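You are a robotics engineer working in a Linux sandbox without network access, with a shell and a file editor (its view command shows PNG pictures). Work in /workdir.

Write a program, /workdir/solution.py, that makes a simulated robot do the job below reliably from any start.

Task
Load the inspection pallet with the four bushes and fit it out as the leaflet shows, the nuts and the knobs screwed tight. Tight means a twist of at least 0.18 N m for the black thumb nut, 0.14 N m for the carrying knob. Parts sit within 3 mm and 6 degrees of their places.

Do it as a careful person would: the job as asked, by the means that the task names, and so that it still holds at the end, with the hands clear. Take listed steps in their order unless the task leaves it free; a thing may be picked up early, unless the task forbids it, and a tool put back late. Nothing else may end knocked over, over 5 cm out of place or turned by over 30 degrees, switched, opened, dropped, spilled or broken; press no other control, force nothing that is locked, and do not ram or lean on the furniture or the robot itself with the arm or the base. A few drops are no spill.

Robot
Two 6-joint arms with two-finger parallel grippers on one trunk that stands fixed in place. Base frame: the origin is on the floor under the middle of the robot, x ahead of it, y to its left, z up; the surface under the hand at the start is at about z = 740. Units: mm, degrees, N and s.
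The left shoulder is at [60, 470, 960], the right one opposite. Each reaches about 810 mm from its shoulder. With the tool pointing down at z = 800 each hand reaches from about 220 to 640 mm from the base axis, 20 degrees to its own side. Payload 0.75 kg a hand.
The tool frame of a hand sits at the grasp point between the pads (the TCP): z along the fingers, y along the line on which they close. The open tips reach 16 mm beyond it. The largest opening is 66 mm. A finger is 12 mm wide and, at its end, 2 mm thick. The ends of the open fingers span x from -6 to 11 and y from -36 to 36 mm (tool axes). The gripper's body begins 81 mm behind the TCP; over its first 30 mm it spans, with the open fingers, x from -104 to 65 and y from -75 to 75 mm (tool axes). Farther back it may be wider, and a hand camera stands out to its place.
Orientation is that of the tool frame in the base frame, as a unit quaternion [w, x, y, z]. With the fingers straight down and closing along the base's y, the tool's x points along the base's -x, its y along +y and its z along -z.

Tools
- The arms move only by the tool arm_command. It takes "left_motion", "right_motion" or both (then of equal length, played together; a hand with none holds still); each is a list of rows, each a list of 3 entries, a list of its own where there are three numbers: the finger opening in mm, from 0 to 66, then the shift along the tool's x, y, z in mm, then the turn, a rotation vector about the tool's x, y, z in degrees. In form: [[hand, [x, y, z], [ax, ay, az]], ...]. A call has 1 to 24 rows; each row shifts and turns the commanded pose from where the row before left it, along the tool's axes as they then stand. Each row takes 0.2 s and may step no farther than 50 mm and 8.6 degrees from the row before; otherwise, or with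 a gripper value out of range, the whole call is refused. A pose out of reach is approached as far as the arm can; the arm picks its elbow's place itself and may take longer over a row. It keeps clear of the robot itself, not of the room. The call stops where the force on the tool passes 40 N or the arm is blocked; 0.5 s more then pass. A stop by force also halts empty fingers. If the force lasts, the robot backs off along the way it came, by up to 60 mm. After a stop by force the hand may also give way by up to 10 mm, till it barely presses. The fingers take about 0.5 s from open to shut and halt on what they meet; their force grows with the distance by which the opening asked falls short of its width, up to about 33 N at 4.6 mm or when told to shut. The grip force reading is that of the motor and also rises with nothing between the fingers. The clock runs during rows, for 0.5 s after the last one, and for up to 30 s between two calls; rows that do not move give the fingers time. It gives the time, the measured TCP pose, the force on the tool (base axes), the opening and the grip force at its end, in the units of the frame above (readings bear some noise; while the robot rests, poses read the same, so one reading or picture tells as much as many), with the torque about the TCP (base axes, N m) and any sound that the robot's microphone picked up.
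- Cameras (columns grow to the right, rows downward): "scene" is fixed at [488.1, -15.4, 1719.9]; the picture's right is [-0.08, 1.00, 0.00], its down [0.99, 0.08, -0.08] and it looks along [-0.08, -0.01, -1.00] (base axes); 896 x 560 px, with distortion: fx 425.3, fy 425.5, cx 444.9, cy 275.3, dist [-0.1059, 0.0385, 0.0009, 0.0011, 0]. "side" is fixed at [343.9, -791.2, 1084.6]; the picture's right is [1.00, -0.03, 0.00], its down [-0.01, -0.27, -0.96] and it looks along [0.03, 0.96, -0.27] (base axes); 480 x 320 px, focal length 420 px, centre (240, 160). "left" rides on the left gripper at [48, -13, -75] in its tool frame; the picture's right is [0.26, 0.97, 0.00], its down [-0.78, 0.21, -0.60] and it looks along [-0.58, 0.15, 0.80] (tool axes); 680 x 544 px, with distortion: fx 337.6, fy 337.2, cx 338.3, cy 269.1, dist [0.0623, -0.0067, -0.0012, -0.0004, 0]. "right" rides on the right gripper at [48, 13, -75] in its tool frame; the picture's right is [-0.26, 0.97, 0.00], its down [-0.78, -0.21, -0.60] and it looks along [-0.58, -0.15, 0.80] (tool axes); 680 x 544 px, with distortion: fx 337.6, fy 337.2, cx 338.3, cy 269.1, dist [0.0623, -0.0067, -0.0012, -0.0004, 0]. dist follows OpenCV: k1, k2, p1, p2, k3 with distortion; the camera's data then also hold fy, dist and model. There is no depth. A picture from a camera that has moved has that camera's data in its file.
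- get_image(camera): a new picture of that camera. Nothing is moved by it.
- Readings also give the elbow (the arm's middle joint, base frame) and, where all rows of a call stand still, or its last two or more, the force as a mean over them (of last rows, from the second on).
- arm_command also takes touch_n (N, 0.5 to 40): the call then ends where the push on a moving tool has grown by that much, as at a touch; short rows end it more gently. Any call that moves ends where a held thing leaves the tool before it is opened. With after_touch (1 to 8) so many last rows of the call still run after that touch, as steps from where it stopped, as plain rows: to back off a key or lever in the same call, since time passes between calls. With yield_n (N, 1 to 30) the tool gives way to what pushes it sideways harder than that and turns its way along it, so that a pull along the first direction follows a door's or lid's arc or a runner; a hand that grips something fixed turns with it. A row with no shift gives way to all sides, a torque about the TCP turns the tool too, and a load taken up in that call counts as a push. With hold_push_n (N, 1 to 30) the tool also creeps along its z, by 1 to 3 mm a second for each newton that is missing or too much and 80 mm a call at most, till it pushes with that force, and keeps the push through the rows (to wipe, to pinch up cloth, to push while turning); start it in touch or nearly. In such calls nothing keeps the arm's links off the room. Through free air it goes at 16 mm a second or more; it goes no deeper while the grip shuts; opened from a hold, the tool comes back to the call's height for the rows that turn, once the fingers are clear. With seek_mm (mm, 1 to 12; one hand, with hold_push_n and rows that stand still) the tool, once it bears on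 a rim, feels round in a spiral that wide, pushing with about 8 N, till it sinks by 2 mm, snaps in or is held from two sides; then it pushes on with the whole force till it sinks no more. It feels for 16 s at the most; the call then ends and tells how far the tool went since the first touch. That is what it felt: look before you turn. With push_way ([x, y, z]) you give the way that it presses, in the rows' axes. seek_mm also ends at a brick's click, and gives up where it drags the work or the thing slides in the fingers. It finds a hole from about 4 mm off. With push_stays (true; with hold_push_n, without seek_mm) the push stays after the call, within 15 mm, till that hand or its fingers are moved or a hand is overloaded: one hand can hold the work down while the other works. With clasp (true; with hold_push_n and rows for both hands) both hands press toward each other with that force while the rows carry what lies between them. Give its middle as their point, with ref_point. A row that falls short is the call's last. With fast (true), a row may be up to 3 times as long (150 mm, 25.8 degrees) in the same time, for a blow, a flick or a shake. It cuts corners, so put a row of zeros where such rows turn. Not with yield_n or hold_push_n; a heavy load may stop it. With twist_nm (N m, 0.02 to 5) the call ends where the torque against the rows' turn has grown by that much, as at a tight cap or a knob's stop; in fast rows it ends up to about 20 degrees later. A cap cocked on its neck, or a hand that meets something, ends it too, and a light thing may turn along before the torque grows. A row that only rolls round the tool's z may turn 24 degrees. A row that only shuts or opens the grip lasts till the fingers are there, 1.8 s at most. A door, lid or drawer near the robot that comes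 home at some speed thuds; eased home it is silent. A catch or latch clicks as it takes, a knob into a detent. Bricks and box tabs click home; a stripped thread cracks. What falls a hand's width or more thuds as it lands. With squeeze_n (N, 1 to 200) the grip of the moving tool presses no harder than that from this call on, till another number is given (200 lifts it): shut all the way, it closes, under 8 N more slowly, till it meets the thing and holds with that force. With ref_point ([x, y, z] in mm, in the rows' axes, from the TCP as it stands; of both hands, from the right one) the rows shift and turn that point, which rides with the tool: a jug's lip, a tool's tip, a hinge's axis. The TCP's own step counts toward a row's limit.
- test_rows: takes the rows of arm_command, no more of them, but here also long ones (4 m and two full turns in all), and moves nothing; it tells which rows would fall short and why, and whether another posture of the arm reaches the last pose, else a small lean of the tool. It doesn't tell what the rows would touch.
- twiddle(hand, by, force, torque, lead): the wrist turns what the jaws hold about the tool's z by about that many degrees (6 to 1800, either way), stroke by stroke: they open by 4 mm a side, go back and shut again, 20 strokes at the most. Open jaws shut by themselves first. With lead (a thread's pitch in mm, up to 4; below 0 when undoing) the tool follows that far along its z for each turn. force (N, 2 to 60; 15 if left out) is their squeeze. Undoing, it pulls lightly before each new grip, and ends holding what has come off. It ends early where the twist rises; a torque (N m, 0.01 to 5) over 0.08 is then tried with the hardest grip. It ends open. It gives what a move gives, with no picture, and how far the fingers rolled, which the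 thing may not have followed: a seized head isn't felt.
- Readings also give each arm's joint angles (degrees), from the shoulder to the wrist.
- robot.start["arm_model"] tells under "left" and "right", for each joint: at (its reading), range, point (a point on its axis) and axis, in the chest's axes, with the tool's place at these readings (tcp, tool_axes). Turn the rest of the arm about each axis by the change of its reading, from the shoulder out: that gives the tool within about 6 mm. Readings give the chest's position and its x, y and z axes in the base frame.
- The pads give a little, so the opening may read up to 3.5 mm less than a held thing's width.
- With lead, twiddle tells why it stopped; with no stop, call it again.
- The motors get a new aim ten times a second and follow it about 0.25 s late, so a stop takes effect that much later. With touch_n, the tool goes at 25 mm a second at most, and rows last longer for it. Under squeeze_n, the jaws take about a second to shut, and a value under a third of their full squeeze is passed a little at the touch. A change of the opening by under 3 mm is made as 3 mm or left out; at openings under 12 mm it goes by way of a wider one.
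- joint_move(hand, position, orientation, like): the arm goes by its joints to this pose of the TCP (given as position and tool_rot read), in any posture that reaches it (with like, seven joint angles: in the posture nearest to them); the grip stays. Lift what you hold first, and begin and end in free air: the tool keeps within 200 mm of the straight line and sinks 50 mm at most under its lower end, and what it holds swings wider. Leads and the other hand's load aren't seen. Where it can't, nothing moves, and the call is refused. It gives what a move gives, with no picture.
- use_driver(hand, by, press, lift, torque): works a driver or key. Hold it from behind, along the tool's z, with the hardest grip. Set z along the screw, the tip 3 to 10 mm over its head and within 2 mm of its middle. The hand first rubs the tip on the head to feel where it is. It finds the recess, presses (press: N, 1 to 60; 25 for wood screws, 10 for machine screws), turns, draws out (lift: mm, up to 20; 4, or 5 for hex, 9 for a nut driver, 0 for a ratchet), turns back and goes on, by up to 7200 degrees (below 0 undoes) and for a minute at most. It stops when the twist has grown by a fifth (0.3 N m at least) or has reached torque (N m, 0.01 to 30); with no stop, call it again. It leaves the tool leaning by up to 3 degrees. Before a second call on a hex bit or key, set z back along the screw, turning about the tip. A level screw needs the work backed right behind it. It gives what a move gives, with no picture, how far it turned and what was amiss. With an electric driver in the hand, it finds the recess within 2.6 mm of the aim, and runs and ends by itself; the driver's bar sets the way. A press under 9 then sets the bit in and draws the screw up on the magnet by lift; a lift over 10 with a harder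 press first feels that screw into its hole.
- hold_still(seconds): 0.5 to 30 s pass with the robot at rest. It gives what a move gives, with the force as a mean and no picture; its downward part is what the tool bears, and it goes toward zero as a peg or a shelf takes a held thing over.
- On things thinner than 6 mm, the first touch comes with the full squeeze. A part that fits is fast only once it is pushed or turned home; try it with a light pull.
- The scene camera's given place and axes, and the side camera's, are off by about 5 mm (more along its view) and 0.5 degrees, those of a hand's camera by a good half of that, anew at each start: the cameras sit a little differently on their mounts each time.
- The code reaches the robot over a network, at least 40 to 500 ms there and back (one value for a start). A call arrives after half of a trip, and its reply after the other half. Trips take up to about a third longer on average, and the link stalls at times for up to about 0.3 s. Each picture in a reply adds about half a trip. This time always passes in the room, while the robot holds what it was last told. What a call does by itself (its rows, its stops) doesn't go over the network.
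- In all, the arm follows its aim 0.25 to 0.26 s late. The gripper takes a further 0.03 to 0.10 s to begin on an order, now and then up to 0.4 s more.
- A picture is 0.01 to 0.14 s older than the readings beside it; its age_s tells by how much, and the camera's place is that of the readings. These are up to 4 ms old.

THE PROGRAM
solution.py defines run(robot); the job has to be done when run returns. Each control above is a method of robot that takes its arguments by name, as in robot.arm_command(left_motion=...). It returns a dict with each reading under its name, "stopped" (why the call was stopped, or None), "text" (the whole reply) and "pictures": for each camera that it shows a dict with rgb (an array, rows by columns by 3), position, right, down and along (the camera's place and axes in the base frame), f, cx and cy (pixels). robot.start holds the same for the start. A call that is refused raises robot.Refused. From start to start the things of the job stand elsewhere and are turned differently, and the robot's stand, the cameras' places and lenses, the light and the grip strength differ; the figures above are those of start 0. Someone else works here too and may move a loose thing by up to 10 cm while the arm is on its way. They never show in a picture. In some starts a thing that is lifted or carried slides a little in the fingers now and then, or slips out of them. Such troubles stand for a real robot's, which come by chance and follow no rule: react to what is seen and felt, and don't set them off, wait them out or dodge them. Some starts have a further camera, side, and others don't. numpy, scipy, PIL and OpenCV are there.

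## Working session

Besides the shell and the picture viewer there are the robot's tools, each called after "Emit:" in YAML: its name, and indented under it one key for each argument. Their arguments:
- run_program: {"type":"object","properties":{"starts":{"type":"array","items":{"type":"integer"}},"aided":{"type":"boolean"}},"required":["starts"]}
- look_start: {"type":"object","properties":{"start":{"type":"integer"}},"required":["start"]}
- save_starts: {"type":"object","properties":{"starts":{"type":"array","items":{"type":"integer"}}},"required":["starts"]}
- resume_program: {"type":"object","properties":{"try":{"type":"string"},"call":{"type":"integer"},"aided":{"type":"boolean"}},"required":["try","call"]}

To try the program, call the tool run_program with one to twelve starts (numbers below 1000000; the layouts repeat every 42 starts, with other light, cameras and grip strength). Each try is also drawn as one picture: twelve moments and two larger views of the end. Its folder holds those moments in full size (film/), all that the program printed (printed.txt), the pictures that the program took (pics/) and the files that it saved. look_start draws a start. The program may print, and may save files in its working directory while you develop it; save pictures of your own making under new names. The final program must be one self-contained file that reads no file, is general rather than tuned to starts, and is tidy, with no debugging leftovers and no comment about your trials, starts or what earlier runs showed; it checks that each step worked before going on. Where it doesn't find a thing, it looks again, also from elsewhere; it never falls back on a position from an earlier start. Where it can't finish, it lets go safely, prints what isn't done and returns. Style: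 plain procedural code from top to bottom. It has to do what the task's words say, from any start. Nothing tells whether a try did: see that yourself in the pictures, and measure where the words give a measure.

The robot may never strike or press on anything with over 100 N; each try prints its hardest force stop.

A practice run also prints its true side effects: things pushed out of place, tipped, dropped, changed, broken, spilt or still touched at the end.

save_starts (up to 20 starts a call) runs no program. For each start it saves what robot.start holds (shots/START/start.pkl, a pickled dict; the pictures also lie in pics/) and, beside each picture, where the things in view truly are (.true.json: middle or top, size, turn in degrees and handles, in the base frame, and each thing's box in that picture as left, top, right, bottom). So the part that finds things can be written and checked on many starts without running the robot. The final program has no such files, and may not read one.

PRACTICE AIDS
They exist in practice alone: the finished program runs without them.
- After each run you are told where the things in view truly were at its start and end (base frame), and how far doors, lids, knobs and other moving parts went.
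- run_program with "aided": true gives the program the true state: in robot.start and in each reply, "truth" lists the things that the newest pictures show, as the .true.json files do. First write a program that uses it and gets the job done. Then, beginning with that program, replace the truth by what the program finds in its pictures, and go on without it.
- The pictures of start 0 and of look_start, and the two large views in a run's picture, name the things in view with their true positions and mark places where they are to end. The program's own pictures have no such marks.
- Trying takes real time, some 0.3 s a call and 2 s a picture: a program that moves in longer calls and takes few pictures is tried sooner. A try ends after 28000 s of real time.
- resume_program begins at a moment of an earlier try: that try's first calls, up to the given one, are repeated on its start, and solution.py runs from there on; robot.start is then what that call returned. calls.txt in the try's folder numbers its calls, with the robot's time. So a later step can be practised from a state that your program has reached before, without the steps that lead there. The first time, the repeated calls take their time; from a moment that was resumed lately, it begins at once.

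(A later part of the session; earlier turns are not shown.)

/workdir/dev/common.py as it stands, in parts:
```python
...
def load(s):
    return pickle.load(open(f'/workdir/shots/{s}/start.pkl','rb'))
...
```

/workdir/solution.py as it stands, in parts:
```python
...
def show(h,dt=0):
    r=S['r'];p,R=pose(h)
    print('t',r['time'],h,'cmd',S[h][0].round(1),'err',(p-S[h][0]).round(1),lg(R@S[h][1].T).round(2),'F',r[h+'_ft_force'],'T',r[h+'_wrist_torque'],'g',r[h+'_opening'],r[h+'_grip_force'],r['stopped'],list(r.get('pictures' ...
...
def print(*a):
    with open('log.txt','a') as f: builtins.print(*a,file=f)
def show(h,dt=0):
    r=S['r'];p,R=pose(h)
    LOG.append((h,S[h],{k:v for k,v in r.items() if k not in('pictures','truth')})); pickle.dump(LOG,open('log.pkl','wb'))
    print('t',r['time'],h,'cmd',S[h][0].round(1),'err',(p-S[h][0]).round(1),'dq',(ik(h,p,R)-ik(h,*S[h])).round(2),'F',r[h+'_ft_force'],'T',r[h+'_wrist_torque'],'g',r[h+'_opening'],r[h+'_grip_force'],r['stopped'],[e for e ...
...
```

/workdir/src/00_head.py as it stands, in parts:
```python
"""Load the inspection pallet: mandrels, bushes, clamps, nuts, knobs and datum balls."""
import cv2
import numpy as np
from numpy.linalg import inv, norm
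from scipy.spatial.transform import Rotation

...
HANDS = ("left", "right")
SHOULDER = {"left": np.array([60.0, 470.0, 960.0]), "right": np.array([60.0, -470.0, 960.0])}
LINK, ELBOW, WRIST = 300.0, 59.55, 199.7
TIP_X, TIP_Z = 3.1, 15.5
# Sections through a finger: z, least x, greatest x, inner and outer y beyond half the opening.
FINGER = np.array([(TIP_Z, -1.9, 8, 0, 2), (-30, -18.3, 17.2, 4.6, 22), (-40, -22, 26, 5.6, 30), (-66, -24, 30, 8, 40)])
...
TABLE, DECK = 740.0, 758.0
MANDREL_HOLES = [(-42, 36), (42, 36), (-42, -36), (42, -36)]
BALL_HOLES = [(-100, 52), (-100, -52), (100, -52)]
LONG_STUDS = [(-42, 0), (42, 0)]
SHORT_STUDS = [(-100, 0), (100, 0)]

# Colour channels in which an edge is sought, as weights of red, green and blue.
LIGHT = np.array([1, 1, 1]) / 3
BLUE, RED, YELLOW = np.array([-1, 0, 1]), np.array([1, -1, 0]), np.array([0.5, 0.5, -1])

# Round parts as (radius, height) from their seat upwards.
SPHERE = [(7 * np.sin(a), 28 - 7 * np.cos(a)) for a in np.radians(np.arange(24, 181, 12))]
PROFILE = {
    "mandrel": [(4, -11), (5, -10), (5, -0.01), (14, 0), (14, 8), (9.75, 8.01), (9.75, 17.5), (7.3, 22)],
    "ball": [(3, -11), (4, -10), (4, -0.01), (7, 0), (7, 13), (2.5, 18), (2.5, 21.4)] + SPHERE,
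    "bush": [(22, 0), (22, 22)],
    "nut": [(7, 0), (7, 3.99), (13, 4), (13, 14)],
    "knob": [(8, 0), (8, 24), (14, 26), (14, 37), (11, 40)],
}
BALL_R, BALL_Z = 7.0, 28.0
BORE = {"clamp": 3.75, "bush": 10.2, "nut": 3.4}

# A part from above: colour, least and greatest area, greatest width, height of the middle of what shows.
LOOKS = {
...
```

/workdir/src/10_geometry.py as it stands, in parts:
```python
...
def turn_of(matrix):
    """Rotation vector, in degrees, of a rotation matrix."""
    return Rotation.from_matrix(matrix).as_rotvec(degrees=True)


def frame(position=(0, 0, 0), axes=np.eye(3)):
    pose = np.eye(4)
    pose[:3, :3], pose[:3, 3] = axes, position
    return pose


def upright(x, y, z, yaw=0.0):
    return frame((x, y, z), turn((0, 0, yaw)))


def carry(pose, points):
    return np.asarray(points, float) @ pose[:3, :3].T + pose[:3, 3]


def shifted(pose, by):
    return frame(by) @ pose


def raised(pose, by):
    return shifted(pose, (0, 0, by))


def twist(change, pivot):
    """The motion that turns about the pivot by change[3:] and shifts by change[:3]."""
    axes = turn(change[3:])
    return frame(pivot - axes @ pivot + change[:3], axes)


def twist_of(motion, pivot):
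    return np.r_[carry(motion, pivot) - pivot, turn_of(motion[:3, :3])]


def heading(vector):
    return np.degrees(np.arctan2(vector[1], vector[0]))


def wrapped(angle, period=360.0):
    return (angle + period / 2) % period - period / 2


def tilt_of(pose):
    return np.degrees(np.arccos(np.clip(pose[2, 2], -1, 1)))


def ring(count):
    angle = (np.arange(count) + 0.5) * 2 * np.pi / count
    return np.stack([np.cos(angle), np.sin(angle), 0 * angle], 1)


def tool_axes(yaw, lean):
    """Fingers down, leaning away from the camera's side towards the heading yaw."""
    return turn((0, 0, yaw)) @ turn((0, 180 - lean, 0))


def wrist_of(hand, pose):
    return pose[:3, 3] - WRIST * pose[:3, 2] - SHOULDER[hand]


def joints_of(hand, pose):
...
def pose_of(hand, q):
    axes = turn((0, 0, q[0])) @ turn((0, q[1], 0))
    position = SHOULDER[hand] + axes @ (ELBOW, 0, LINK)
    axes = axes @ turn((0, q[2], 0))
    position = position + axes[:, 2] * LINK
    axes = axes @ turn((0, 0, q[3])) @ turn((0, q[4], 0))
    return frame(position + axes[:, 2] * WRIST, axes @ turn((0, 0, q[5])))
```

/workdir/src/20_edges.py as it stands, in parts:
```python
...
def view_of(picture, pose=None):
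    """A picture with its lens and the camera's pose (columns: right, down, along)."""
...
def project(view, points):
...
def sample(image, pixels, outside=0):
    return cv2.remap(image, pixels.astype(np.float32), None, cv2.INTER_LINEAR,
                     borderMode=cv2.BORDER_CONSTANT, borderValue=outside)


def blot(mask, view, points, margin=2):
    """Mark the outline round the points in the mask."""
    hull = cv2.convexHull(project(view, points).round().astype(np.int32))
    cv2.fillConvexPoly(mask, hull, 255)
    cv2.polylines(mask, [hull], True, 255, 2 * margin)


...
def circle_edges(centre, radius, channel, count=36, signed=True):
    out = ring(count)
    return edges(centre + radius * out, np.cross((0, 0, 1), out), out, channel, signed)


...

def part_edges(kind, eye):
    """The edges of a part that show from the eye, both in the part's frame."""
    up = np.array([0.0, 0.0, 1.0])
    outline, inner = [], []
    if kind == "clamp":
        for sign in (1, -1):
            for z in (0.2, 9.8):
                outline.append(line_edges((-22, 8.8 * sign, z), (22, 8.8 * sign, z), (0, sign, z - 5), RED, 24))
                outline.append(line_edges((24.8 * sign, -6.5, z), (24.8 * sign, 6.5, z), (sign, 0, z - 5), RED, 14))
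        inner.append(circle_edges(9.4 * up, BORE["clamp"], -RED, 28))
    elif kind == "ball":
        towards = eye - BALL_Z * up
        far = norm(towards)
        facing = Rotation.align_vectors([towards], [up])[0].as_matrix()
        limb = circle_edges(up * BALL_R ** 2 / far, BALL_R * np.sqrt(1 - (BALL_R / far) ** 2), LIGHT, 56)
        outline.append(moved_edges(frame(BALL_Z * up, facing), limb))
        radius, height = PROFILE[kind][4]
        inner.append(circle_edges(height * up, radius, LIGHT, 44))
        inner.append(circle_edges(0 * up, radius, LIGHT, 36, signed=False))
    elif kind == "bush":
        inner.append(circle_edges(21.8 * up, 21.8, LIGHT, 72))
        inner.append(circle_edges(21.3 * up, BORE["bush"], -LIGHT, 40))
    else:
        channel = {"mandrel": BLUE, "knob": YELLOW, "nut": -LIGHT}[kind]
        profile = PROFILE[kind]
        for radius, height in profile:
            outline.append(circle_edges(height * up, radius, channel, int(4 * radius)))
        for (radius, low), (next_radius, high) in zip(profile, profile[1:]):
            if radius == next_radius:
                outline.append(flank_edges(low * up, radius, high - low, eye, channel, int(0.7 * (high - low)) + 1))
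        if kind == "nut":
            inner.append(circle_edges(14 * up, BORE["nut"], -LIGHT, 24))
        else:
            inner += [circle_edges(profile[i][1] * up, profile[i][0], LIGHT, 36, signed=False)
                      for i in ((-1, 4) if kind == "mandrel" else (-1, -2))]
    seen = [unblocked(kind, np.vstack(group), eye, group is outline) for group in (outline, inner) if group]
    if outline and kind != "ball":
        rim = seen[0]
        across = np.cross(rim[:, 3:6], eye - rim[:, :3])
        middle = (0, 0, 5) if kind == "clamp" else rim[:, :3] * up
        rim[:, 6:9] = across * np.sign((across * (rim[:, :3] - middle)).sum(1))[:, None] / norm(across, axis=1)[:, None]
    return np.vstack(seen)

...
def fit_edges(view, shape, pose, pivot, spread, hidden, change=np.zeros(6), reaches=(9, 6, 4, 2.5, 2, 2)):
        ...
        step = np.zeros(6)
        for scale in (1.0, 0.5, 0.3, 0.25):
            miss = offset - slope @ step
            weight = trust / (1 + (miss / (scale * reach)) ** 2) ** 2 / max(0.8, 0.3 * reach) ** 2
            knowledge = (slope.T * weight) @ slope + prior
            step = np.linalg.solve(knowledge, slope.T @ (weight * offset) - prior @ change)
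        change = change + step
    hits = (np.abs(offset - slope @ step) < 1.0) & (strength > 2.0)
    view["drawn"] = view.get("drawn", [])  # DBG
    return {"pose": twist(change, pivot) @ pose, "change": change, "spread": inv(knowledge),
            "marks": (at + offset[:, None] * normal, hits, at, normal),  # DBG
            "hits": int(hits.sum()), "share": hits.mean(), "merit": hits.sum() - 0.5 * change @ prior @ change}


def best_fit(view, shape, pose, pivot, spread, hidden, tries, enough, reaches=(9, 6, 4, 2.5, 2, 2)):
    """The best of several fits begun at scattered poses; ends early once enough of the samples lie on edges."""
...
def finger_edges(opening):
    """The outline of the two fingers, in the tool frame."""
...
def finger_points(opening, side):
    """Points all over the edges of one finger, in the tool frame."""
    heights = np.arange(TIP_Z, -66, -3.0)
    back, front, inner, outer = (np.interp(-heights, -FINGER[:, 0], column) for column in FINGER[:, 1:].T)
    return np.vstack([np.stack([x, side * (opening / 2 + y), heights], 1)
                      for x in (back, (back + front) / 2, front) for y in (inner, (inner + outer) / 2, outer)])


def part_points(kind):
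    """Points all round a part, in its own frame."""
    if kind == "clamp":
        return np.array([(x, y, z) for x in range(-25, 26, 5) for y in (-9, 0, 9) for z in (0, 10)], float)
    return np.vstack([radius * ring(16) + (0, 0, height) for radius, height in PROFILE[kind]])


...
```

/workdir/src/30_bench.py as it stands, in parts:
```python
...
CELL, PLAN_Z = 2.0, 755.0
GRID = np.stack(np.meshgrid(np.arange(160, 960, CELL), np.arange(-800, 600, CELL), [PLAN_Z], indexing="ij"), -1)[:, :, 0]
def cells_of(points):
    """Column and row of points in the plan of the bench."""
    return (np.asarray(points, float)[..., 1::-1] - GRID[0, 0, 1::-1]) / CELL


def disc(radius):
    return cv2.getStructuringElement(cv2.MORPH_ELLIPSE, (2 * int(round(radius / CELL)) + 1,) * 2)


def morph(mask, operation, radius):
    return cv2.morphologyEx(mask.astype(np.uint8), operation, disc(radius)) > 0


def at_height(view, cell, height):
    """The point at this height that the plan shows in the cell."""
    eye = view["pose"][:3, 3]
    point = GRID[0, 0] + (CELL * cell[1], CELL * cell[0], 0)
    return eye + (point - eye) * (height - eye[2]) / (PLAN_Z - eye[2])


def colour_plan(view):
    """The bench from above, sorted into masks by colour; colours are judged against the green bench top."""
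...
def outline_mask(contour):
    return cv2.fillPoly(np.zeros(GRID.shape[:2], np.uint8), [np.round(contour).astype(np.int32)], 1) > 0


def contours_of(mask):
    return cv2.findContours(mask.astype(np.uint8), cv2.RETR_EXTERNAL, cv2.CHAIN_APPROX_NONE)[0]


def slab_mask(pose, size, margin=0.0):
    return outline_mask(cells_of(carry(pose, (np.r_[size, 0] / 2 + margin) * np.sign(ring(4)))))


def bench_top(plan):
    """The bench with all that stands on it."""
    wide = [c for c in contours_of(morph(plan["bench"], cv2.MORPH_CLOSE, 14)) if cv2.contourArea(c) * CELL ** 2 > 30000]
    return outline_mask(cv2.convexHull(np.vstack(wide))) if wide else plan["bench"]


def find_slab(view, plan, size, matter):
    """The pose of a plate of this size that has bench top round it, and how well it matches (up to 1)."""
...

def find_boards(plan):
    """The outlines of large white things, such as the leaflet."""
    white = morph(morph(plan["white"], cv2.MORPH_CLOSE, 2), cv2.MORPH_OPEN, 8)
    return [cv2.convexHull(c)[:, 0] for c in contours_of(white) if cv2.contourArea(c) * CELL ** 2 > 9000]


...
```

View /workdir/v/m.png

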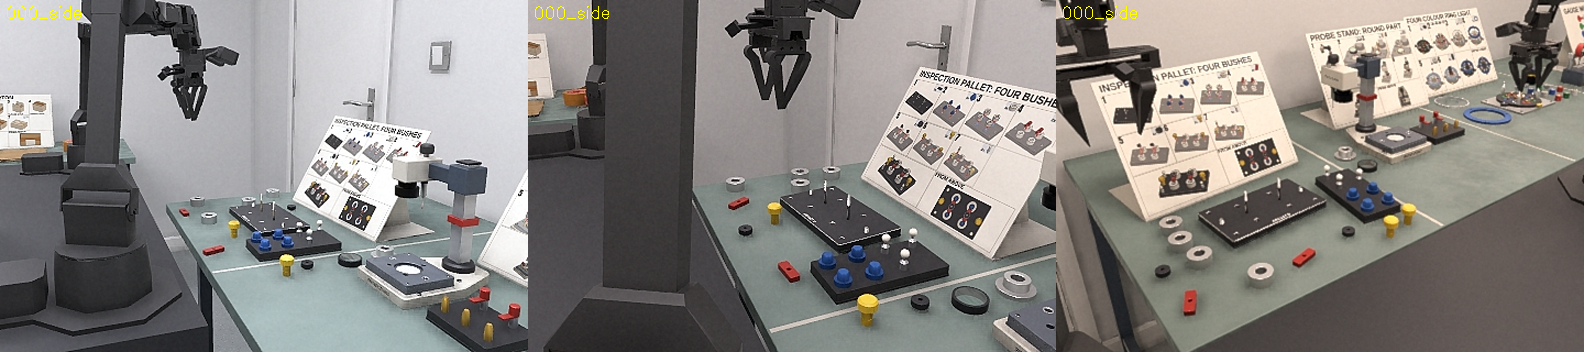

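```bash
cd /workdir; cat > src/40_motion.py <<'E'


# ---------------------------------------------------------------- moving the arms

class Trouble(Exception):
    """A step did not work."""


def reading(arm, name):
    return np.array(arm["reply"][arm["name"] + "_" + name], float)


def read_pose(arm):
    return frame(reading(arm, "position"), Rotation.from_quat(np.roll(reading(arm, "tool_rot"), -1)).as_matrix())


def read_joints(arm):
    return joints_of(arm["name"], read_pose(arm))


def true_pose(arm, joints=None):
    """Where the tool is, once the errors that the pictures have shown are added to the readings."""
    joints = read_joints(arm) if joints is None else joints
    return shifted(pose_of(arm["name"], joints + arm["errors"][:6]), arm["errors"][6:])


def joints_for(arm, pose):
    return joints_of(arm["name"], shifted(pose, -arm["errors"][6:])) - arm["errors"][:6]


def joint_slopes(arm, joints, pivot):
    """The tool's twist about the pivot for a degree of each joint."""
    back = inv(true_pose(arm, joints))
    return np.stack([twist_of(true_pose(arm, joints + 0.01 * e) @ back, pivot) / 0.01 for e in np.eye(6)], 1)


def play(arm, aims, **options):
    """Command the arm through these joint angles."""
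    rows, poses = [], [arm["aim"]]
    for joints in aims:
        begin = poses[-1]
        whole = twist_of(inv(begin) @ pose_of(arm["name"], joints), np.zeros(3))
        count = int(max(norm(whole[:3]) / 45, norm(whole[3:]) / (22 if norm(whole[3:5]) < 1e-6 else 8.4))) + 1
        for k in range(count):
            poses.append(begin @ twist(whole * (k + 1) / count, np.zeros(3)))
            step = twist_of(inv(poses[-2]) @ poses[-1], np.zeros(3)).round(5)
            rows.append([arm["opening"], step[:3].tolist(), step[3:].tolist()])
    for first in range(0, len(rows), 24):
        arm["reply"] = arm["robot"].arm_command(**{arm["name"] + "_motion": rows[first:first + 24]}, **options)
        arm["aim"] = poses[min(first + 24, len(rows))]
        if arm["reply"]["stopped"]:
            arm["aim"] = read_pose(arm)
            raise Trouble(f"the {arm['name']} arm was stopped: {arm['reply']['stopped']}")


def aim_joints(arm):
    return joints_of(arm["name"], arm["aim"])


def set_grip(arm, opening):
    arm["opening"] = float(opening)
    play(arm, [aim_joints(arm)] * 2)


def line_to(arm, goal, step):
    """Joint angles along the straight way to the goal."""
    begin = true_pose(arm)
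    whole = twist_of(goal @ inv(begin), begin[:3, 3])
    count = int(max(norm(whole[:3]), 4 * norm(whole[3:])) / step) + 1
    return [joints_for(arm, twist(whole * (k + 1) / count, begin[:3, 3]) @ begin) for k in range(count)]


def smooth_step(arm, joints, wanted, ways):
    """The joint step that nearly does what is wanted while few joints have to reverse through their friction."""
    slopes = joint_slopes(arm, wanted, carry(true_pose(arm, wanted), arm["point"])) / SLACK[:, None]
    miss = slopes @ wrapped(wanted - joints)
    best = None
    for flips in product((1, -1), repeat=6):
        amounts, rest = nnls(slopes * ways * flips, miss)
        cost = rest ** 2 + REVERSAL @ np.less(flips, 0)
        if best is None or cost < best[0]:
            best = cost, amounts * ways * flips, ways * flips
    return best[1:]


def follow(arm, path, learn=True, **options):
    """Go through the joint angles, leading each joint by as much as it is known to trail."""
    joints, ways, aims = read_joints(arm), arm["ways"], []
    for wanted in path:
        step, new_ways = smooth_step(arm, joints, wanted, ways)
        lead = new_ways * arm["friction"] - arm["droop"]
        if (new_ways != ways).any():
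            aims.append(joints + lead)
        shares = (0.45, 0.8, 1) if wanted is path[-1] else (1,)
        aims += [joints + share * step + lead for share in shares]
        joints, ways = joints + step, new_ways
    reversed_, arm["ways"] = ways != arm["ways"], ways
    play(arm, aims, **options)
    if learn:
        miss = np.clip(wrapped(read_joints(arm) - joints), -0.8, 0.8)
        change = np.clip(arm["friction"] - 0.4 * reversed_ * ways * miss, 0.5 * FRICTION, 1.7 * FRICTION) - arm["friction"]
        arm["friction"] += change
        arm["droop"] += miss + ways * change


def miss_of(arm, goal):
    return carry(goal, arm["point"]) - carry(true_pose(arm), arm["point"])


def steer(arm, goal, step=5.0, within=None):
    """Go straight to the goal through free air; with a tolerance, correct until the working point is within it."""
    for _ in range(7):
        follow(arm, line_to(arm, goal, step))
        miss = miss_of(arm, goal)
        if within is None or (norm(miss[:2]) < within and abs(miss[2]) < 1.5):
            break


def rise(arm, height):
    """Lift the tool to this height, drawing it in where the arm would be stretched straight."""
    pose = true_pose(arm)
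    if pose[2, 3] < height - 8:
        follow(arm, [np.maximum(joints, LEAST_JOINTS) for joints in line_to(arm, raised(pose, height - pose[2, 3]), 15)])


def travel(arm, goal, height=TRANSIT):
    """Up, across and down to the goal. The wrist goes straight and its joints turn evenly."""
    rise(arm, height)
    name, begin = arm["name"], read_joints(arm)
    end = np.maximum(joints_for(arm, raised(goal, max(height - goal[2, 3], 0))), LEAST_JOINTS)
    ends = [pose_of(name, begin), pose_of(name, end)]
    count = int(max(norm(ends[1][:3, 3] - ends[0][:3, 3]) / 25, norm(end - begin) / 7)) + 2
    path = []
    for share in np.sin(np.linspace(0, np.pi / 2, count + 1)[1:]) ** 2:
        wrist = (1 - share) * wrist_of(name, ends[0]) + share * wrist_of(name, ends[1])
        joints = begin + share * (end - begin)
        for _ in range(3):
            joints[:3] = joints_of(name, frame(SHOULDER[name] + wrist + (0, 0, WRIST)))[:3]
            wrist[2] += (1 - share) * ends[0][2, 3] + share * ends[1][2, 3] - pose_of(name, joints)[2, 3]
        path.append(np.maximum(joints, LEAST_JOINTS))
    path += [np.maximum(joints_for(arm, raised(goal, above)), LEAST_JOINTS)
             for above in np.arange(0, max(height - goal[2, 3], 0) ** 0.67, 2.5)[::-1] ** 1.5]
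    follow(arm, path)


def park(arm):
    side = np.sign(SHOULDER[arm["name"]][1])
    goal = frame(SHOULDER[arm["name"]] + (200, 180 * side, 10), tool_axes(42 * side, 0))
    if norm(goal[:3, 3] - true_pose(arm)[:3, 3]) > 40:
        travel(arm, goal, TRANSIT + 20)
E
cat > src/50_tracking.py <<'E'


# ---------------------------------------------------------------- keeping track of the work

def new_job(robot):
    """All that is known of the arms and the work.

    "errors" holds each arm's joint errors and shift and, last, the pallet's x, y and turn; "spread" is their covariance.
    """
    job = {"robot": robot, "errors": np.zeros(21), "spread": np.diag(([1.5] * 6 + [7, 7, 2]) * 2 + [1, 1, 1]) ** 2.0,
           "loose": [], "fitted": [], "boards": [], "rack": None, "arms": []}
    for first, name in zip((0, 9), HANDS):
        arm = {"robot": robot, "name": name, "reply": robot.start, "first": first,
               "errors": job["errors"][first:first + 9], "opening": 66.0, "held": None, "point": PINCH,
               "ways": np.ones(6), "friction": FRICTION.copy(), "droop": DROOP.copy(), "looked": np.zeros(6)}
        arm["aim"] = read_pose(arm)
        arm["given_mount"] = arm["mount"] = inv(arm["aim"]) @ view_of(robot.start["pictures"][name])["pose"]
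        job["arms"].append(arm)
    return job


def pallet_pose(job):
    x, y, yaw = job["errors"][18:]
    return upright(x, y, DECK, yaw)


def seat_pose(job, seat):
    return pallet_pose(job) @ seat["place"]


def find_mount(arm, picture):
    """Find how the camera sits on the hand from where the fingers show."""
    view = view_of(picture, arm["given_mount"])
    view["rgb"] = np.minimum(view["rgb"], 110)
    fit = best_fit(view, lambda _eye: finger_edges(reading(arm, "opening")), np.eye(4), view["pose"][:3, 3],
                   np.diag([3, 3, 3, 0.3, 0.3, 0.3]) ** 2, view["hidden"], 40, 0.9, (16, 10, 6, 4, 2.5, 2, 2))
    if fit["share"] > arm.get("mount_share", 0.5):
        arm["mount"], arm["mount_share"] = inv(fit["pose"]) @ arm["given_mount"], fit["share"]


def hand_view(arm):
    """A new picture from the hand's camera, with the fingers marked as hiding the rest."""
    picture = arm["robot"].get_image(camera=arm["name"])["pictures"][arm["name"]]
    if arm.get("mount_share", 0) < 0.9 and arm["held"] is None:
        find_mount(arm, picture)
    view = view_of(picture)
    view["joints"] = joints_of(arm["name"], view["pose"] @ inv(arm["given_mount"]))
    view["pose"] = arm["mount"]
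    for side in (1, -1):
        points = finger_points(reading(arm, "opening"), side)
        blot(view["hidden"], view, points[points[:, 2] > -31], 3)
        blot(view["hidden"], view, points[points[:, 2] < -28], 3)
    view["pose"] = true_pose(arm, view["joints"]) @ arm["mount"]
    return view


def track_pallet(job, arm, view, tries=15):
    """Fit the pallet in a hand's picture and learn the arm's errors from it. Tells whether the fit held."""
    hidden, pallet, own = view["hidden"].copy(), pallet_pose(job), slice(arm["first"], arm["first"] + 9)
    for seat in job["fitted"]:
        blot(hidden, view, carry(seat_pose(job, seat), part_points(seat["kind"], 0)), 5)
    if arm["held"]:
        blot(hidden, view, carry(true_pose(arm, view["joints"]) @ arm["held"]["pose"], part_points(arm["held"]["kind"])), 4)
    gone = np.abs(wrapped(view["joints"] - arm["looked"])) @ (1, 1, 0.5, 0.3, 0.5, 0.1)
    growth = np.zeros(21)
    growth[own] = min(0.15 + gone / 40, 1) * np.array([0.1, 0.2, 0.2, 0.3, 0.3, 0.3, 1, 1, 1])
    growth[18:] = 0.5, 0.5, 0.25
    known = job["spread"] + np.diag(growth ** 2)
    slopes = np.zeros((6, 21))
    slopes[:, own] = -np.hstack([joint_slopes(arm, view["joints"], pallet[:3, 3]), np.eye(6, 3)])
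    slopes[(0, 1, 5), (18, 19, 20)] = 1
    for nudged in (0, 4):
        known[18:, 18:] += np.diag([nudged, nudged, nudged / 2]) ** 2
        spread = slopes @ known @ slopes.T + 1e-4 * np.eye(6)
        fit = best_fit(view, pallet_edges, pallet, pallet[:3, 3], spread, hidden, tries + 8 * nudged, 0.8)
        if fit["hits"] >= 45 and fit["share"] >= 0.65:
            gain = known @ slopes.T @ inv(spread)
            job["errors"] += gain @ fit["change"]
            job["spread"] = known + gain @ (fit["spread"] - spread) @ gain.T
            seen_from = inv(fit["pose"]) @ view["pose"]
            for _ in range(2):
                rest = true_pose(arm, view["joints"]) @ arm["mount"] @ inv(pallet_pose(job) @ seen_from)
                job["errors"] += gain @ twist_of(rest, pallet[:3, 3])
            view["pose"], arm["looked"] = true_pose(arm, view["joints"]) @ arm["mount"], view["joints"]
            return True
    return False


def track_held(arm, view):
    """Measure how the held part sits in the fingers."""
    held = arm["held"]
    kind, in_hand = held["kind"], dict(view, pose=arm["mount"])
    for spread, tries in (((1.2, 0.5, 1.2, 1, 1.5, 1), 6), ((4, 1, 4, 2, 10, 2), 40)):
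        fit = best_fit(in_hand, lambda eye: part_edges(kind, eye), held["pose"], PINCH, np.diag(spread) ** 2.0,
                       view["hidden"], tries, 0.8)
        if fit["hits"] >= 20 and fit["share"] >= 0.6:
            held["pose"] = fit["pose"]
            arm["point"] = carry(fit["pose"], (0, 0, PARTS[kind]["foot"]))
            return
    raise Trouble(f"the {kind} is not seen in the fingers")


def track_part(view, part, across, tries):
    """Fit a standing part near where it is thought to be. Tells whether it was found."""
    kind = part["kind"]
    spread = np.diag([across, across, 0.4 * across + 0.5, 0.4, 0.4, across if kind == "clamp" else 0.1]) ** 2.0
    fit = best_fit(view, lambda eye: part_edges(kind, eye, 0), part["pose"], part["pose"][:3, 3], spread,
                   view["hidden"], tries, 0.85)
    found = fit["hits"] >= 30 and fit["share"] >= 0.62
    if found:
        middle = carry(fit["pose"], (0, 0, PARTS[kind]["grip"]))
        part["pose"] = raised(upright(*middle, heading(fit["pose"][:, 0])), -PARTS[kind]["grip"])
    return found


def survey(job):
    """With both arms out of the way, find the pallet, the rack, the leaflet and the loose parts from above."""
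    for arm in job["arms"]:
        park(arm)
    view = view_of(job["robot"].get_image(camera="scene")["pictures"]["scene"])
    plan = colour_plan(view)
    top = bench_top(plan)
    pallet, score = find_slab(view, plan, PALLET, plan["dark"] & top)
    if score < 0.6:
        raise Trouble("the pallet is not seen")
    labels = [sample(view["rgb"], project(view, carry(pallet, [[(x, side * y, 0) for x in range(-20, 21, 2)]
                                                              for y in range(56, 66)]))).mean() for side in (-1, 1)]
    job["errors"][18:] = pallet[0, 3], pallet[1, 3], heading(pallet[:, 0]) + 180 * np.argmax(labels)
    on_pallet = slab_mask(pallet, PALLET, 4)
    job["rack"] = find_slab(view, plan, RACK, (plan["dark"] + 2.0 * plan["blue"]) * (top & ~on_pallet))[0]
    on_rack = slab_mask(job["rack"], RACK, 4)
    outlines = find_boards(top & ~plan["bench"] & ~morph(on_pallet | on_rack, cv2.MORPH_DILATE, 8))
    job["boards"] = [foot_of(view, outline) for outline in outlines]
    job["free"] = plan["bench"]
    barred = np.any([outline_mask(outline) for outline in outlines] + [on_pallet, ~morph(top, cv2.MORPH_DILATE, 24)], 0)
    found = find_parts(view, plan, barred, on_rack)
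    job["loose"] = [part for kind in PARTS for part in
                    sorted((p for p in found if p["kind"] == kind), key=lambda p: p["doubt"])[:len(PARTS[kind]["seats"])]]


def sight_pallet(job, arm):
    """Look at the whole pallet with this hand, which shows the arm's errors."""
    towards = (pallet_pose(job)[:3, 3] - SHOULDER[arm["name"]]) * (1, 1, 0)
    hits = 0
    for back, height, yaw in ((25, 925, 0), (20, 890, 35), (20, 890, -35), (60, 950, 0)):
        spot = SHOULDER[arm["name"]] + towards / norm(towards) * min(norm(towards) - back, 555)
        travel(arm, frame((spot[0], spot[1], height), tool_axes(heading(towards) + yaw, 0)))
        hits += track_pallet(job, arm, hand_view(arm), 20 if hits else 120)
        if hits == 2:
            arm["sighted"] = True
            return
    raise Trouble(f"the {arm['name']} hand does not see the pallet")
E
cat > src/60_planning.py <<'E'


# ---------------------------------------------------------------- choosing hand and grip

def relief_of(job, without):
    """The height of everything on the bench but one part, cell by cell, with a narrow and a wide margin."""
    relief = np.full(GRID.shape[:2], TABLE, np.float32)
    relief[slab_mask(pallet_pose(job), PALLET) | slab_mask(job["rack"], RACK)] = DECK
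    shapes = [carry(pallet_pose(job), 4 * ring(8) + (x, y, height)) for x, y, height in STUDS]
    shapes += [carry(seat_pose(job, seat), part_points(seat["kind"])) for seat in job["fitted"]]
    shapes += [carry(part["pose"], part_points(part["kind"])) for part in job["loose"] if part is not without]
    for points in sorted(shapes, key=lambda p: p[:, 2].max()):
        cv2.fillConvexPoly(relief, cv2.convexHull(cells_of(points).round().astype(np.int32)), points[:, 2].max())
    for foot, width in job["boards"]:
        local = carry(inv(foot), GRID)
        relief = np.maximum(relief, TABLE + np.clip(1.7 * local[..., 0], 0, 320) * (np.abs(local[..., 1]) < width / 2))
    return [cv2.dilate(relief.astype(np.float32), disc(margin)) for margin in (2, 8)]


def grip_pose(kind, pose, yaw, lean):
    axes = tool_axes(yaw, lean)
    return frame(carry(pose, (0, 0, PARTS[kind]["grip"])) - axes @ PINCH, axes)


def hand_points(opening):
    body = [(x, y, z) for z in (-74, -110) for x in range(-110, 71, 10) for y in range(-80, 81, 10)
            if abs(y) <= 30 or -50 <= x <= 40]
    camera = [(x, y, -66) for x in range(35, 66, 6) for y in range(-27, 28, 6)]
    return np.vstack([finger_points(opening, 1), finger_points(opening, -1), body, camera])


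def pose_cost(arm, pose, points, reliefs):
    """How awkward a pose is for the arm, and how near the hand comes to other things there."""
    joints = joints_for(arm, pose)
    if not 29 < joints[2] < 150 or joints[4] < 22 or abs(joints[3]) > 100 or abs(joints[5]) > 150:
        return np.inf
    if joints_for(arm, raised(pose, 40))[2] < 24:
        return np.inf
    points = carry(pose, points)
    hard, soft = ((sample(relief, cells_of(points)[None])[0] - points[:, 2]).max() for relief in reliefs)
    return (max(42 - joints[2], 0) + max(40 - joints[4], 0) + abs(joints[3]) / 20 + abs(joints[5]) / 15
            + np.clip(20 * hard, 0, 60 + max(hard, 0)) + np.clip(2 * soft, 0, 12))


def plan_move(arm, kind, source, target, reliefs):
    """The easiest grip by which this arm takes a part from the source pose to the target pose."""
    best = {"cost": np.inf}
    for across, width in PARTS[kind]["widths"].items():
        points = hand_points(width + 14)
        for lean in range(0, 56, 4):
            cost, yaws = 0.3 * lean + 0.08 * max(lean - 20, 0) ** 2 + across / 10, []
            for pose in (source, target):
                if cost >= best["cost"]:
                    break
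                if kind == "clamp":
                    choices = heading(pose[:, 0]) + across + np.array([0, 180])
                else:
                    choices = heading(pose[:3, 3] - SHOULDER[arm["name"]]) + np.arange(-100, 101, 10)
                costs = [pose_cost(arm, grip_pose(kind, pose, yaw, lean), points, reliefs) for yaw in choices]
                cost += min(costs)
                yaws.append(choices[np.argmin(costs)])
            if cost < best["cost"]:
                best = {"cost": cost, "arm": arm, "lean": lean, "width": width, "take": yaws[0], "put": yaws[1]}
    return best


def plan_part(job, seat):
    """Which loose part goes to this seat, by which hand and grip; or to which other seat it goes on its way there."""
    kind, plans = seat["kind"], []
    for part in (part for part in job["loose"] if part["kind"] == kind):
        reliefs = relief_of(job, part)
        for arm, other in (job["arms"], job["arms"][::-1]):
            plans.append(dict(plan_move(arm, kind, part["pose"], seat_pose(job, seat), reliefs), part=part, seat=seat))
            if PARTS[kind]["foot"] < 0 and plans[-1]["cost"] > 30:
                for stop in (s for s in job["open"] if s["kind"] == kind and s is not seat):
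                    first = plan_move(arm, kind, part["pose"], seat_pose(job, stop), reliefs)
                    if first["cost"] < np.inf:
                        first["cost"] += 30 + plan_move(other, kind, seat_pose(job, stop), seat_pose(job, seat), reliefs)["cost"]
                        plans.append(dict(first, part=part, seat=stop))
    best = min(plans, key=lambda plan: plan["cost"], default={"cost": np.inf})
    if best["cost"] == np.inf:
        raise Trouble(f"no {kind} is seen within reach")
    return best
E
cat > src/70_handling.py <<'E'


# ---------------------------------------------------------------- taking and fitting parts

def use_arm(job, arm):
    for other in job["arms"]:
        if other is not arm:
            park(other)


def take(job, plan):
    """Grip the part, lift it and measure how it sits in the fingers."""
    arm, part = plan["arm"], plan["part"]
    kind = part["kind"]
    clear = PARTS[kind]["top"] - PARTS[kind]["grip"] + 14

    def goal():
        return grip_pose(kind, part["pose"], heading(part["pose"][:, 0]) + across, plan["lean"])

    across = plan["take"] - heading(part["pose"][:, 0])
    arm["opening"], arm["point"] = min(plan["width"] + 26, 66), PINCH
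    travel(arm, shifted(raised(goal(), clear + 12), -28 * goal()[:3, 2]))
    view = hand_view(arm)
    if not track_part(view, part, 6, 40):
        raise Trouble(f"the {kind} is not where it was")
    steer(arm, raised(goal(), clear), 8)
    if not track_part(hand_view(arm), part, 1.5, 6):
        raise Trouble(f"the {kind} is not where it was")
    arm["opening"] = plan["width"] + 14
    steer(arm, raised(goal(), clear - 4), within=1.5)
    steer(arm, raised(goal(), 3), 4)
    steer(arm, goal(), within=0.7)
    set_grip(arm, 0)
    if not -4.5 < reading(arm, "opening") - plan["width"] < 2:
        raise Trouble(f"the fingers did not close on the {kind}")
    in_hand = inv(true_pose(arm)) @ part["pose"]
    in_hand[1, 3] -= carry(in_hand, (0, 0, PARTS[kind]["grip"]))[1]
    arm["held"] = {"kind": kind, "pose": in_hand, "width": plan["width"]}
    job["loose"] = [other for other in job["loose"] if other is not part]
    follow(arm, line_to(arm, raised(true_pose(arm), 22), 4))


def holding_pose(arm, target, yaw):
    """The tool pose that sets the held part upright at the target, with the fingers heading about this way."""
    in_hand = arm["held"]["pose"]
    spin = wrapped(yaw + 90 - heading((target @ inv(in_hand))[:, 1]))
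    if arm["held"]["kind"] == "clamp":
        spin = 180 * round(spin / 180)
    return target @ upright(0, 0, 0, spin) @ inv(in_hand)


def push_down(arm, goal, lead):
    """Lower the part towards the goal, the command never more than lead below it. Returns the height still missing."""
    for _ in range(12):
        above = -miss_of(arm, goal)[2]
        follow(arm, line_to(arm, raised(goal, above - lead), 1.5), learn=False)
        if above + miss_of(arm, goal)[2] < 0.6:
            break
    return -miss_of(arm, goal)[2]


def put(job, plan):
    """Bring the held part over its seat, line it up by the pictures and lower it in."""
    arm, seat = plan["arm"], plan["seat"]
    kind = seat["kind"]
    entry = PARTS[kind]["entry"]

    def goal(above):
        return raised(holding_pose(arm, seat_pose(job, seat), plan["put"]), above)

    travel(arm, goal(entry + 32))
    for above in (8, 3):
        view = hand_view(arm)
        track_held(arm, view)
        track_pallet(job, arm, view)
        steer(arm, goal(entry + above))
    steer(arm, goal(entry + 1.5), within=0.35)
    missing = push_down(arm, goal(0), 4)
    if missing > 1.5 and kind not in ("nut", "knob"):
        missing = push_down(arm, goal(0), 8)
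    view = hand_view(arm)
    track_held(arm, view)
    track_pallet(job, arm, view)
    return missing


def let_go(arm):
    """Take the push off, open the fingers and lift them clear."""
    follow(arm, [read_joints(arm)], learn=False)
    held = arm["held"]
    set_grip(arm, min(held["width"] + 12, 66))
    arm["held"], arm["point"] = None, PINCH
    steer(arm, raised(true_pose(arm), PARTS[held["kind"]]["top"] - PARTS[held["kind"]]["grip"] + 22))
E
cat > src/80_run.py <<'E'


# ---------------------------------------------------------------- the job

def begin(robot):
    job = new_job(robot)
    job["open"] = [{"kind": kind, "place": upright(x, y, part["level"], 90)}
                   for kind, part in PARTS.items() for x, y in part["seats"]]
    for arm in job["arms"]:
        find_mount(arm, robot.start["pictures"][arm["name"]])
    survey(job)
    for arm in job["arms"]:
        use_arm(job, arm)
        sight_pallet(job, arm)
    return job


def fit_next(job):
    seat = job["open"][0]
    plan = plan_part(job, seat)
    arm = plan["arm"]
    use_arm(job, arm)
    take(job, plan)
    put(job, plan)
    let_go(arm)
    part = {"kind": seat["kind"], "pose": seat_pose(job, plan["seat"])}
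    if plan["seat"] is seat:
        job["fitted"].append(job["open"].pop(0))
    else:
        job["loose"].append(part)
    view = hand_view(arm)
    track_pallet(job, arm, view)
    track_part(view, part, 1.5, 6)


def run(robot):
    job = begin(robot)
    while job["open"]:
        fit_next(job)
    for arm in job["arms"]:
        park(arm)
E
python3 - <<'E'
p='/workdir/src/00_head.py';s=open(p).read()
s=s.replace("import cv2\n","from itertools import product\n\nimport cv2\n").replace("from scipy.spatial","from scipy.optimize import nnls\nfrom scipy.spatial")
s=s.replace("TIP_X, TIP_Z = 3.1, 15.5\n","""LEAST_JOINTS = np.array([-175, -100, 20, -175, -100, -175])
# How far each joint trails its command for friction, and how far it droops under its weight.
FRICTION = np.array([0.12, 0.85, 0.45, 0.25, 0.45, 0.3])
DROOP = np.array([0, 0.75, 0, 0, 0, 0])
# The misses in place and turn that count alike in a fine move, and what it costs to reverse each joint.
SLACK = np.array([0.15, 0.15, 0.6, 0.4, 0.4, 0.6])
REVERSAL = np.array([0.5, 5, 3, 1, 1.5, 0.5])
# The finger tips, and the point between them that is set on a part's axis, in the tool frame.
TIP_Z, PINCH = 15.5, np.array([2.5, 0, 10])
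""")
s=s.replace("LONG_STUDS = [(-42, 0), (42, 0)]\nSHORT_STUDS = [(-100, 0), (100, 0)]\n","""LONG_STUDS = [(-42, 0), (42, 0)]
SHORT_STUDS = [(-100, 0), (100, 0)]
STUDS = [(x, y, 55) for x, y in LONG_STUDS] + [(x, y, 9) for x, y in SHORT_STUDS]
PALLET, RACK = (236, 140), (200, 92)
TRANSIT = 885.0

# The parts in the leaflet's order. level: height of the seat over the pallet; entry: how far over its seat a part meets
# its hole or stud; foot, grip, top: heights on the part; widths: between the fingers, by their heading on the part.
PARTS = {
    "mandrel": {"seats": MANDREL_HOLES, "level": 0, "entry": 11, "foot": -11, "grip": 16.5, "top": 22, "widths": {0: 19.5}},
    "bush": {"seats": MANDREL_HOLES, "level": 8, "entry": 14, "foot": 0, "grip": 12, "top": 22, "widths": {0: 44}},
    "clamp": {"seats": LONG_STUDS, "level": 30, "entry": 25, "foot": 0, "grip": 9, "top": 10, "widths": {0: 18, 90: 50}},
    "nut": {"seats": LONG_STUDS, "level": 40, "entry": 15, "foot": 0, "grip": 10.5, "top": 14, "widths": {0: 26}},
    "knob": {"seats": SHORT_STUDS, "level": 0, "entry": 9, "foot": 0, "grip": 32.5, "top": 40, "widths": {0: 28}},
    "ball": {"seats": BALL_HOLES, "level": 0, "entry": 11, "foot": -11, "grip": 9.5, "top": 35, "widths": {0: 14}},
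}
""")
open(p,'w').write(s)
p='/workdir/src/20_edges.py';s=open(p).read()
s=s.replace('''def part_points(kind):
    """Points all round a part, in its own frame."""''','''def part_points(kind, lowest=-99):
    """Points all round a part, in its own frame."""''').replace("for radius, height in PROFILE[kind]])","for radius, height in PROFILE[kind] if height >= lowest])")
s=s.replace("def part_edges(kind, eye):","def part_edges(kind, eye, lowest=-99):").replace("        profile = PROFILE[kind]\n","        profile = [step for step in PROFILE[kind] if step[1] >= max(lowest, 0)]\n").replace("((-1, 4) if kind","((-1, -4) if kind")
s=s.replace("for x in (back, (back + front) / 2, front)","for x in np.linspace(back, front, 6)")
s=s.replace("circle_edges(21.8 * up, 21.8, LIGHT, 72)","circle_edges(22 * up, 21.8, LIGHT, 72)").replace('circle_edges(21.3 * up, BORE["bush"]','circle_edges(22 * up, BORE["bush"]').replace("circle_edges(9.4 * up","circle_edges(9.8 * up")
s=s.replace('    view["drawn"] = view.get("drawn", [])  # DBG\n','')
open(p,'w').write(s)
p='/workdir/src/30_bench.py';s=open(p).read()
a=s.index('def find_boards')
s=s[:a]+'''def find_boards(matter):
    """The outlines of large things, such as the leaflet."""
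    return [cv2.convexHull(c)[:, 0] for c in contours_of(morph(morph(matter, cv2.MORPH_CLOSE, 2), cv2.MORPH_OPEN, 34))
            if cv2.contourArea(c) * CELL ** 2 > 9000]


def foot_of(view, outline):
    """The side of an outline that faces the robot: a pose at its middle, x pointing inwards, and its width."""
    corners = np.array([at_height(view, c, TABLE) for c in cv2.approxPolyDP(outline, 2, True)[:, 0]])
    best = (-np.inf,)
    for one, other in zip(corners, np.roll(corners, 1, 0)):
        inwards = np.cross((0, 0, 1), other - one)
        inwards *= np.sign(inwards @ (corners.mean(0) - one))
        if inwards[0] > best[0]:
            best = inwards[0], upright(*(one + other) / 2, heading(inwards)), norm(inwards) + 60
    return best[1:]


def find_parts(view, plan, barred, on_rack):
    """Blobs that have the colour and size of a part, each with its kind, its pose and a measure of doubt."""
    found = []
    for kind, (colour, least, most, width, height) in LOOKS.items():
        mask = plan[colour] & ~barred
        if colour in ("white", "dark"):
            filled = cv2.drawContours(np.zeros(mask.shape, np.uint8),
                                      [c for c in contours_of(mask) if len(c) < 200], -1, 1, -1) > 0
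            mask = morph((mask | filled) & (on_rack == (kind == "ball")), cv2.MORPH_OPEN, 4 if kind == "ball" else 8)
        for contour in contours_of(mask):
            moments = cv2.moments(contour)
            area = (moments["m00"] + len(contour) / 2) * CELL ** 2
            sides = (np.sort(cv2.minAreaRect(contour)[1]) + 1) * CELL
            if not least < area < most or abs(sides[0] - width) > 9 or sides[1] > 70:
                continue
            cell = np.array([moments["m10"], moments["m01"]]) / moments["m00"]
            yaw = 90 - np.degrees(0.5 * np.arctan2(2 * moments["mu11"], moments["mu20"] - moments["mu02"]))

            def around(image, radius):
                return sample(image.astype(np.float32), (cell + ring(24)[:, :2] * radius / CELL)[None])[0]

            doubt = abs(sides[0] - width) / 8 + 1 - around(plan["bench"] | on_rack, sides[1] / 2 + 9).mean()
            if kind == "bush":
                doubt += 2 * np.clip(0.3 - around(plan["shade"], 16).min() + around(plan["shade"], 5).max(), 0, 1)
            if kind == "nut" and around(plan["bench"], 22).mean() < 0.4:
                continue
            ground = DECK + 1 if around(on_rack, 0).any() else TABLE
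            x, y, _ = at_height(view, cell, ground + height)
            found.append({"kind": kind, "pose": upright(x, y, ground, yaw), "doubt": doubt})
    return found
'''
open(p,'w').write(s)
p='/workdir/src/00_head.py';s=open(p).read()
a=s.index('# A part from above')
s=s[:a]+'''# A part from above: colour, least and greatest area, width, height of the middle of what shows.
LOOKS = {
    "mandrel": ("blue", 300, 1200, 29, 10),
    "bush": ("white", 1000, 2400, 44, 21),
    "clamp": ("red", 350, 1500, 20, 8),
    "nut": ("dark", 300, 1000, 26, 10),
    "knob": ("yellow", 350, 1400, 31, 30),
    "ball": ("white", 70, 400, 13, 26),
}
'''
open(p,'w').write(s)
E
cat > dev/debug.py <<'E'


# ======== development wrappers (never in the final file)
import builtins, pickle, time as _time, glob as _glob, traceback as _tb, os as _os
np.set_printoptions(suppress=True, linewidth=220, precision=2)
D = {'n': 0, 'job': None, 'pic': 0, 't0': _time.time(), 'truth': None}
def log(*a):
    with open('log.txt', 'a') as f: builtins.print(*a, file=f)
def _extra(r):
    return [l for l in r['text'].split('\n') if l and not l.startswith(('left_', 'right_', 'chest', 'time')) and 'allow' not in l]
class _Robot:
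    def __init__(s, r): s.r = r; s.start = r.start; s.Refused = r.Refused; D['time'] = r.start['time']
    def __getattr__(s, k):
        def f(**kw):
            r = getattr(s.r, k)(**kw); D['n'] += 1
            if 'time' in r: D['time'] = r['time']
            if r.get('truth'): D['truth'] = r['truth']
            if k != 'get_image' and (_extra(r) or r.get('stopped')): log('   !', D['n'], k, r.get('stopped'), _extra(r))
            return r
        return f
def _wrap(name):
    def deco(f):
        old = globals()[name]; globals()[name] = lambda *a, **k: f(old, *a, **k)
    return deco
def state(arm):
    return 'F %s T %s g %.1f/%.0f' % (reading(arm, 'ft_force'), reading(arm, 'wrist_torque'), reading(arm, 'opening'), reading(arm, 'grip_force'))
@_wrap('follow')
def _(old, arm, path, learn=True, **k):
    w = arm['ways'].copy()
    try: return old(arm, path, learn, **k)
    finally:
        g = true_pose(arm, path[-1]); t = true_pose(arm)
        log('  go' if learn else '  push', D['n'], arm['name'][0], carry(g, arm['point']).round(1), 'miss', miss_of(arm, g), 'rot %.1f' % norm(turn_of(g[:3, :3] @ t[:3, :3].T)),
            ''.join(('+' if b > 0 else '-') if a == b else ('P' if b > 0 else 'M') for a, b in zip(w, arm['ways'])), state(arm), '|', arm['droop'], arm['friction'], read_joints(arm).round())
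@_wrap('set_grip')
def _(old, arm, o):
    old(arm, o); log('  grip', D['n'], o, state(arm))
@_wrap('hand_view')
def _(old, arm):
    v = old(arm); v['tag'] = '%04d' % D['n']; v['im'] = (255 * (v['rgb'] / 255) ** .7).astype(np.uint8); D['arm'] = arm; return v
@_wrap('best_fit')
def _(old, view, shape, pose, pivot, spread, hidden, *a, **k):
    r = old(view, shape, pose, pivot, spread, hidden, *a, **k)
    who = [f.name for f in _tb.extract_stack() if f.name not in ('_', '<lambda>')][-1]
    log('   fit', D['n'], who, r['change'], 'hits', r['hits'], 'share %.2f' % r['share'], 'sd', np.sqrt(np.diag(r['spread'])))
    if 'im' in view:
        if 'marks' in r:
            for p, h in zip(r['marks'][2], r['marks'][1]): cv2.circle(view['im'], tuple(p.round().astype(int).tolist()), 1, (0, 255, 0) if h else (255, 0, 255), -1)
        _os.makedirs('o', exist_ok=True); cv2.imwrite('o%s.jpg' % view['tag'], view['im'][..., ::-1])
        with open('fits.pkl', 'ab') as f:
            pickle.dump(dict(n=D['n'], who=who, kind=D.get('kind'), cam=view['pose'], mount=D['arm']['mount'], hand=D['arm']['name'], opening=float(reading(D['arm'], 'opening')), prior=pose, pose=r['pose'], share=r['share'], hits=r['hits']), f)
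    return r
@_wrap('track_held')
def _(old, arm, view):
    r = old(arm, view); h = arm['held']; w = true_pose(arm) @ h['pose']; l = inv(pallet_pose(D['job'])) @ w
    log('   held', h['kind'], 'grip pt', carry(h['pose'], (0, 0, PARTS[h['kind']]['grip'])), 'axis', np.degrees(np.arcsin(h['pose'][:2, 2])), 'on pallet', l[:3, 3], 'tilt %.1f' % tilt_of(l)); return r
@_wrap('track_pallet')
def _(old, job, arm, *a, **k):
    D['job'] = job; b = inv(pallet_pose(job)) @ true_pose(arm); r = old(job, arm, *a, **k); c = inv(pallet_pose(job)) @ true_pose(arm)
    log('   pallet', r, 'moved', twist_of(c @ inv(b), carry(b, arm['point'])), 'point', carry(c, arm['point']), '|', arm['errors'], job['errors'][18:]); return r
@_wrap('track_part')
def _(old, view, part, *a, **k):
    r = old(view, part, *a, **k); log('   part', part['kind'], r, part['pose'][:3, 3], 'on pallet', (inv(pallet_pose(D['job'])) @ part['pose'])[:3, 3]); return r
@_wrap('plan_part')
def _(old, job, seat, *a):
    t = _time.time(); p = old(job, seat, *a); D['kind'] = seat['kind']
    log('PLAN', seat['kind'], p['arm']['name'], 'cost %.0f lean %d take %.0f put %.0f' % (p['cost'], p['lean'], p['take'], p['put']), p['part']['pose'][:3, 3].round(), '->', p['seat']['place'][:3, 3], '%.1fs' % (_time.time() - t)); return p
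@_wrap('survey')
def _(old, job, *a):
    D['job'] = job; r = old(job, *a); log('SURVEY', D['n'], job['errors'][18:], [(p['kind'], p['pose'][:2, 3].round().tolist(), round(float(p.get('doubt', 0)), 1)) for p in job['loose']], [(f[:2, 3].round(), round(heading(f[:, 0])), round(w)) for f, w in job['boards']]); return r
def _save(job):
    j = dict(job, robot=None, arms=[dict(a, robot=None, reply={k: v for k, v in a['reply'].items() if k != 'pictures'}) for a in job['arms']])
    pickle.dump(j, open('job_%04d.pkl' % D['n'], 'wb'))
@_wrap('fit_next')
def _(old, job, *a):
    _save(job); log('STEP', D['n'], job['open'][0]['kind'], 'sim %.0f real %.0f' % (D['time'], _time.time() - D['t0']))
    if job['open'][0]['kind'] == OPT.get('stop'): raise SystemError('stop')
    return old(job, *a)
@_wrap('begin')
def _(old, robot):
    if robot.start['time'] < 1 or not OPT.get('resume'): return old(robot)
    job = pickle.load(open(OPT['resume'], 'rb')); job['robot'] = robot; D['job'] = job; D['n'] = int(OPT['resume'][-8:-4])
    for a in job['arms']: a.update(robot=robot, reply=robot.start, errors=job['errors'][a['first']:a['first'] + 9])
    return job
@_wrap('run')
def _(old, robot):
    try: (globals().get('experiment') or old)(_Robot(robot))
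    except SystemError: pass
    except Exception: log(_tb.format_exc()); builtins.print(_tb.format_exc()[-400:])
    log('END', D['n'], 'sim %.0f real %.0f' % (D['time'], _time.time() - D['t0']))
E
cat > build.py <<'E'
import glob,sys
src=''.join(open(f).read() for f in sorted(glob.glob('/workdir/src/[0-9]*.py')))
if sys.argv[1:]==['final']:
    src=''.join(l for l in src.splitlines(True) if not l.rstrip().endswith('# DBG'))
else:
    opt=dict(a.split('=') for a in sys.argv[1:])
    src+='\nOPT = %r\n'%opt+open('/workdir/dev/debug.py').read()
    if 'exp' in opt: src+=open('/workdir/dev/'+opt['exp']).read()
compile(src,'solution.py','exec');open('/workdir/solution.py','w').write(src);print(len(src.splitlines()),'lines')
E
python3 build.py stop=bush; head -20 runs/006_start6/calls.txt | cut -c1-150; df -h /workdir | tail -1
```

```text
1148 lines
1 2.4 s arm_command
2 4.9 s arm_command
3 5.0 s get_image
4 9.0 s arm_command
5 9.2 s get_image
6 10.7 s arm_command
7 10.9 s get_image
8 12.4 s arm_command
9 12.6 s get_image
10 14.1 s arm_command
11 14.3 s get_image
12 15.8 s arm_command
13 16.0 s get_image
14 19.5 s arm_command
15 22.8 s arm_command
16 22.9 s get_image
17 24.5 s arm_command
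18 24.6 s get_image
19 26.2 s arm_command
20 26.3 s get_image
/dev/vda        252G  1.9G   80G   3% /
```

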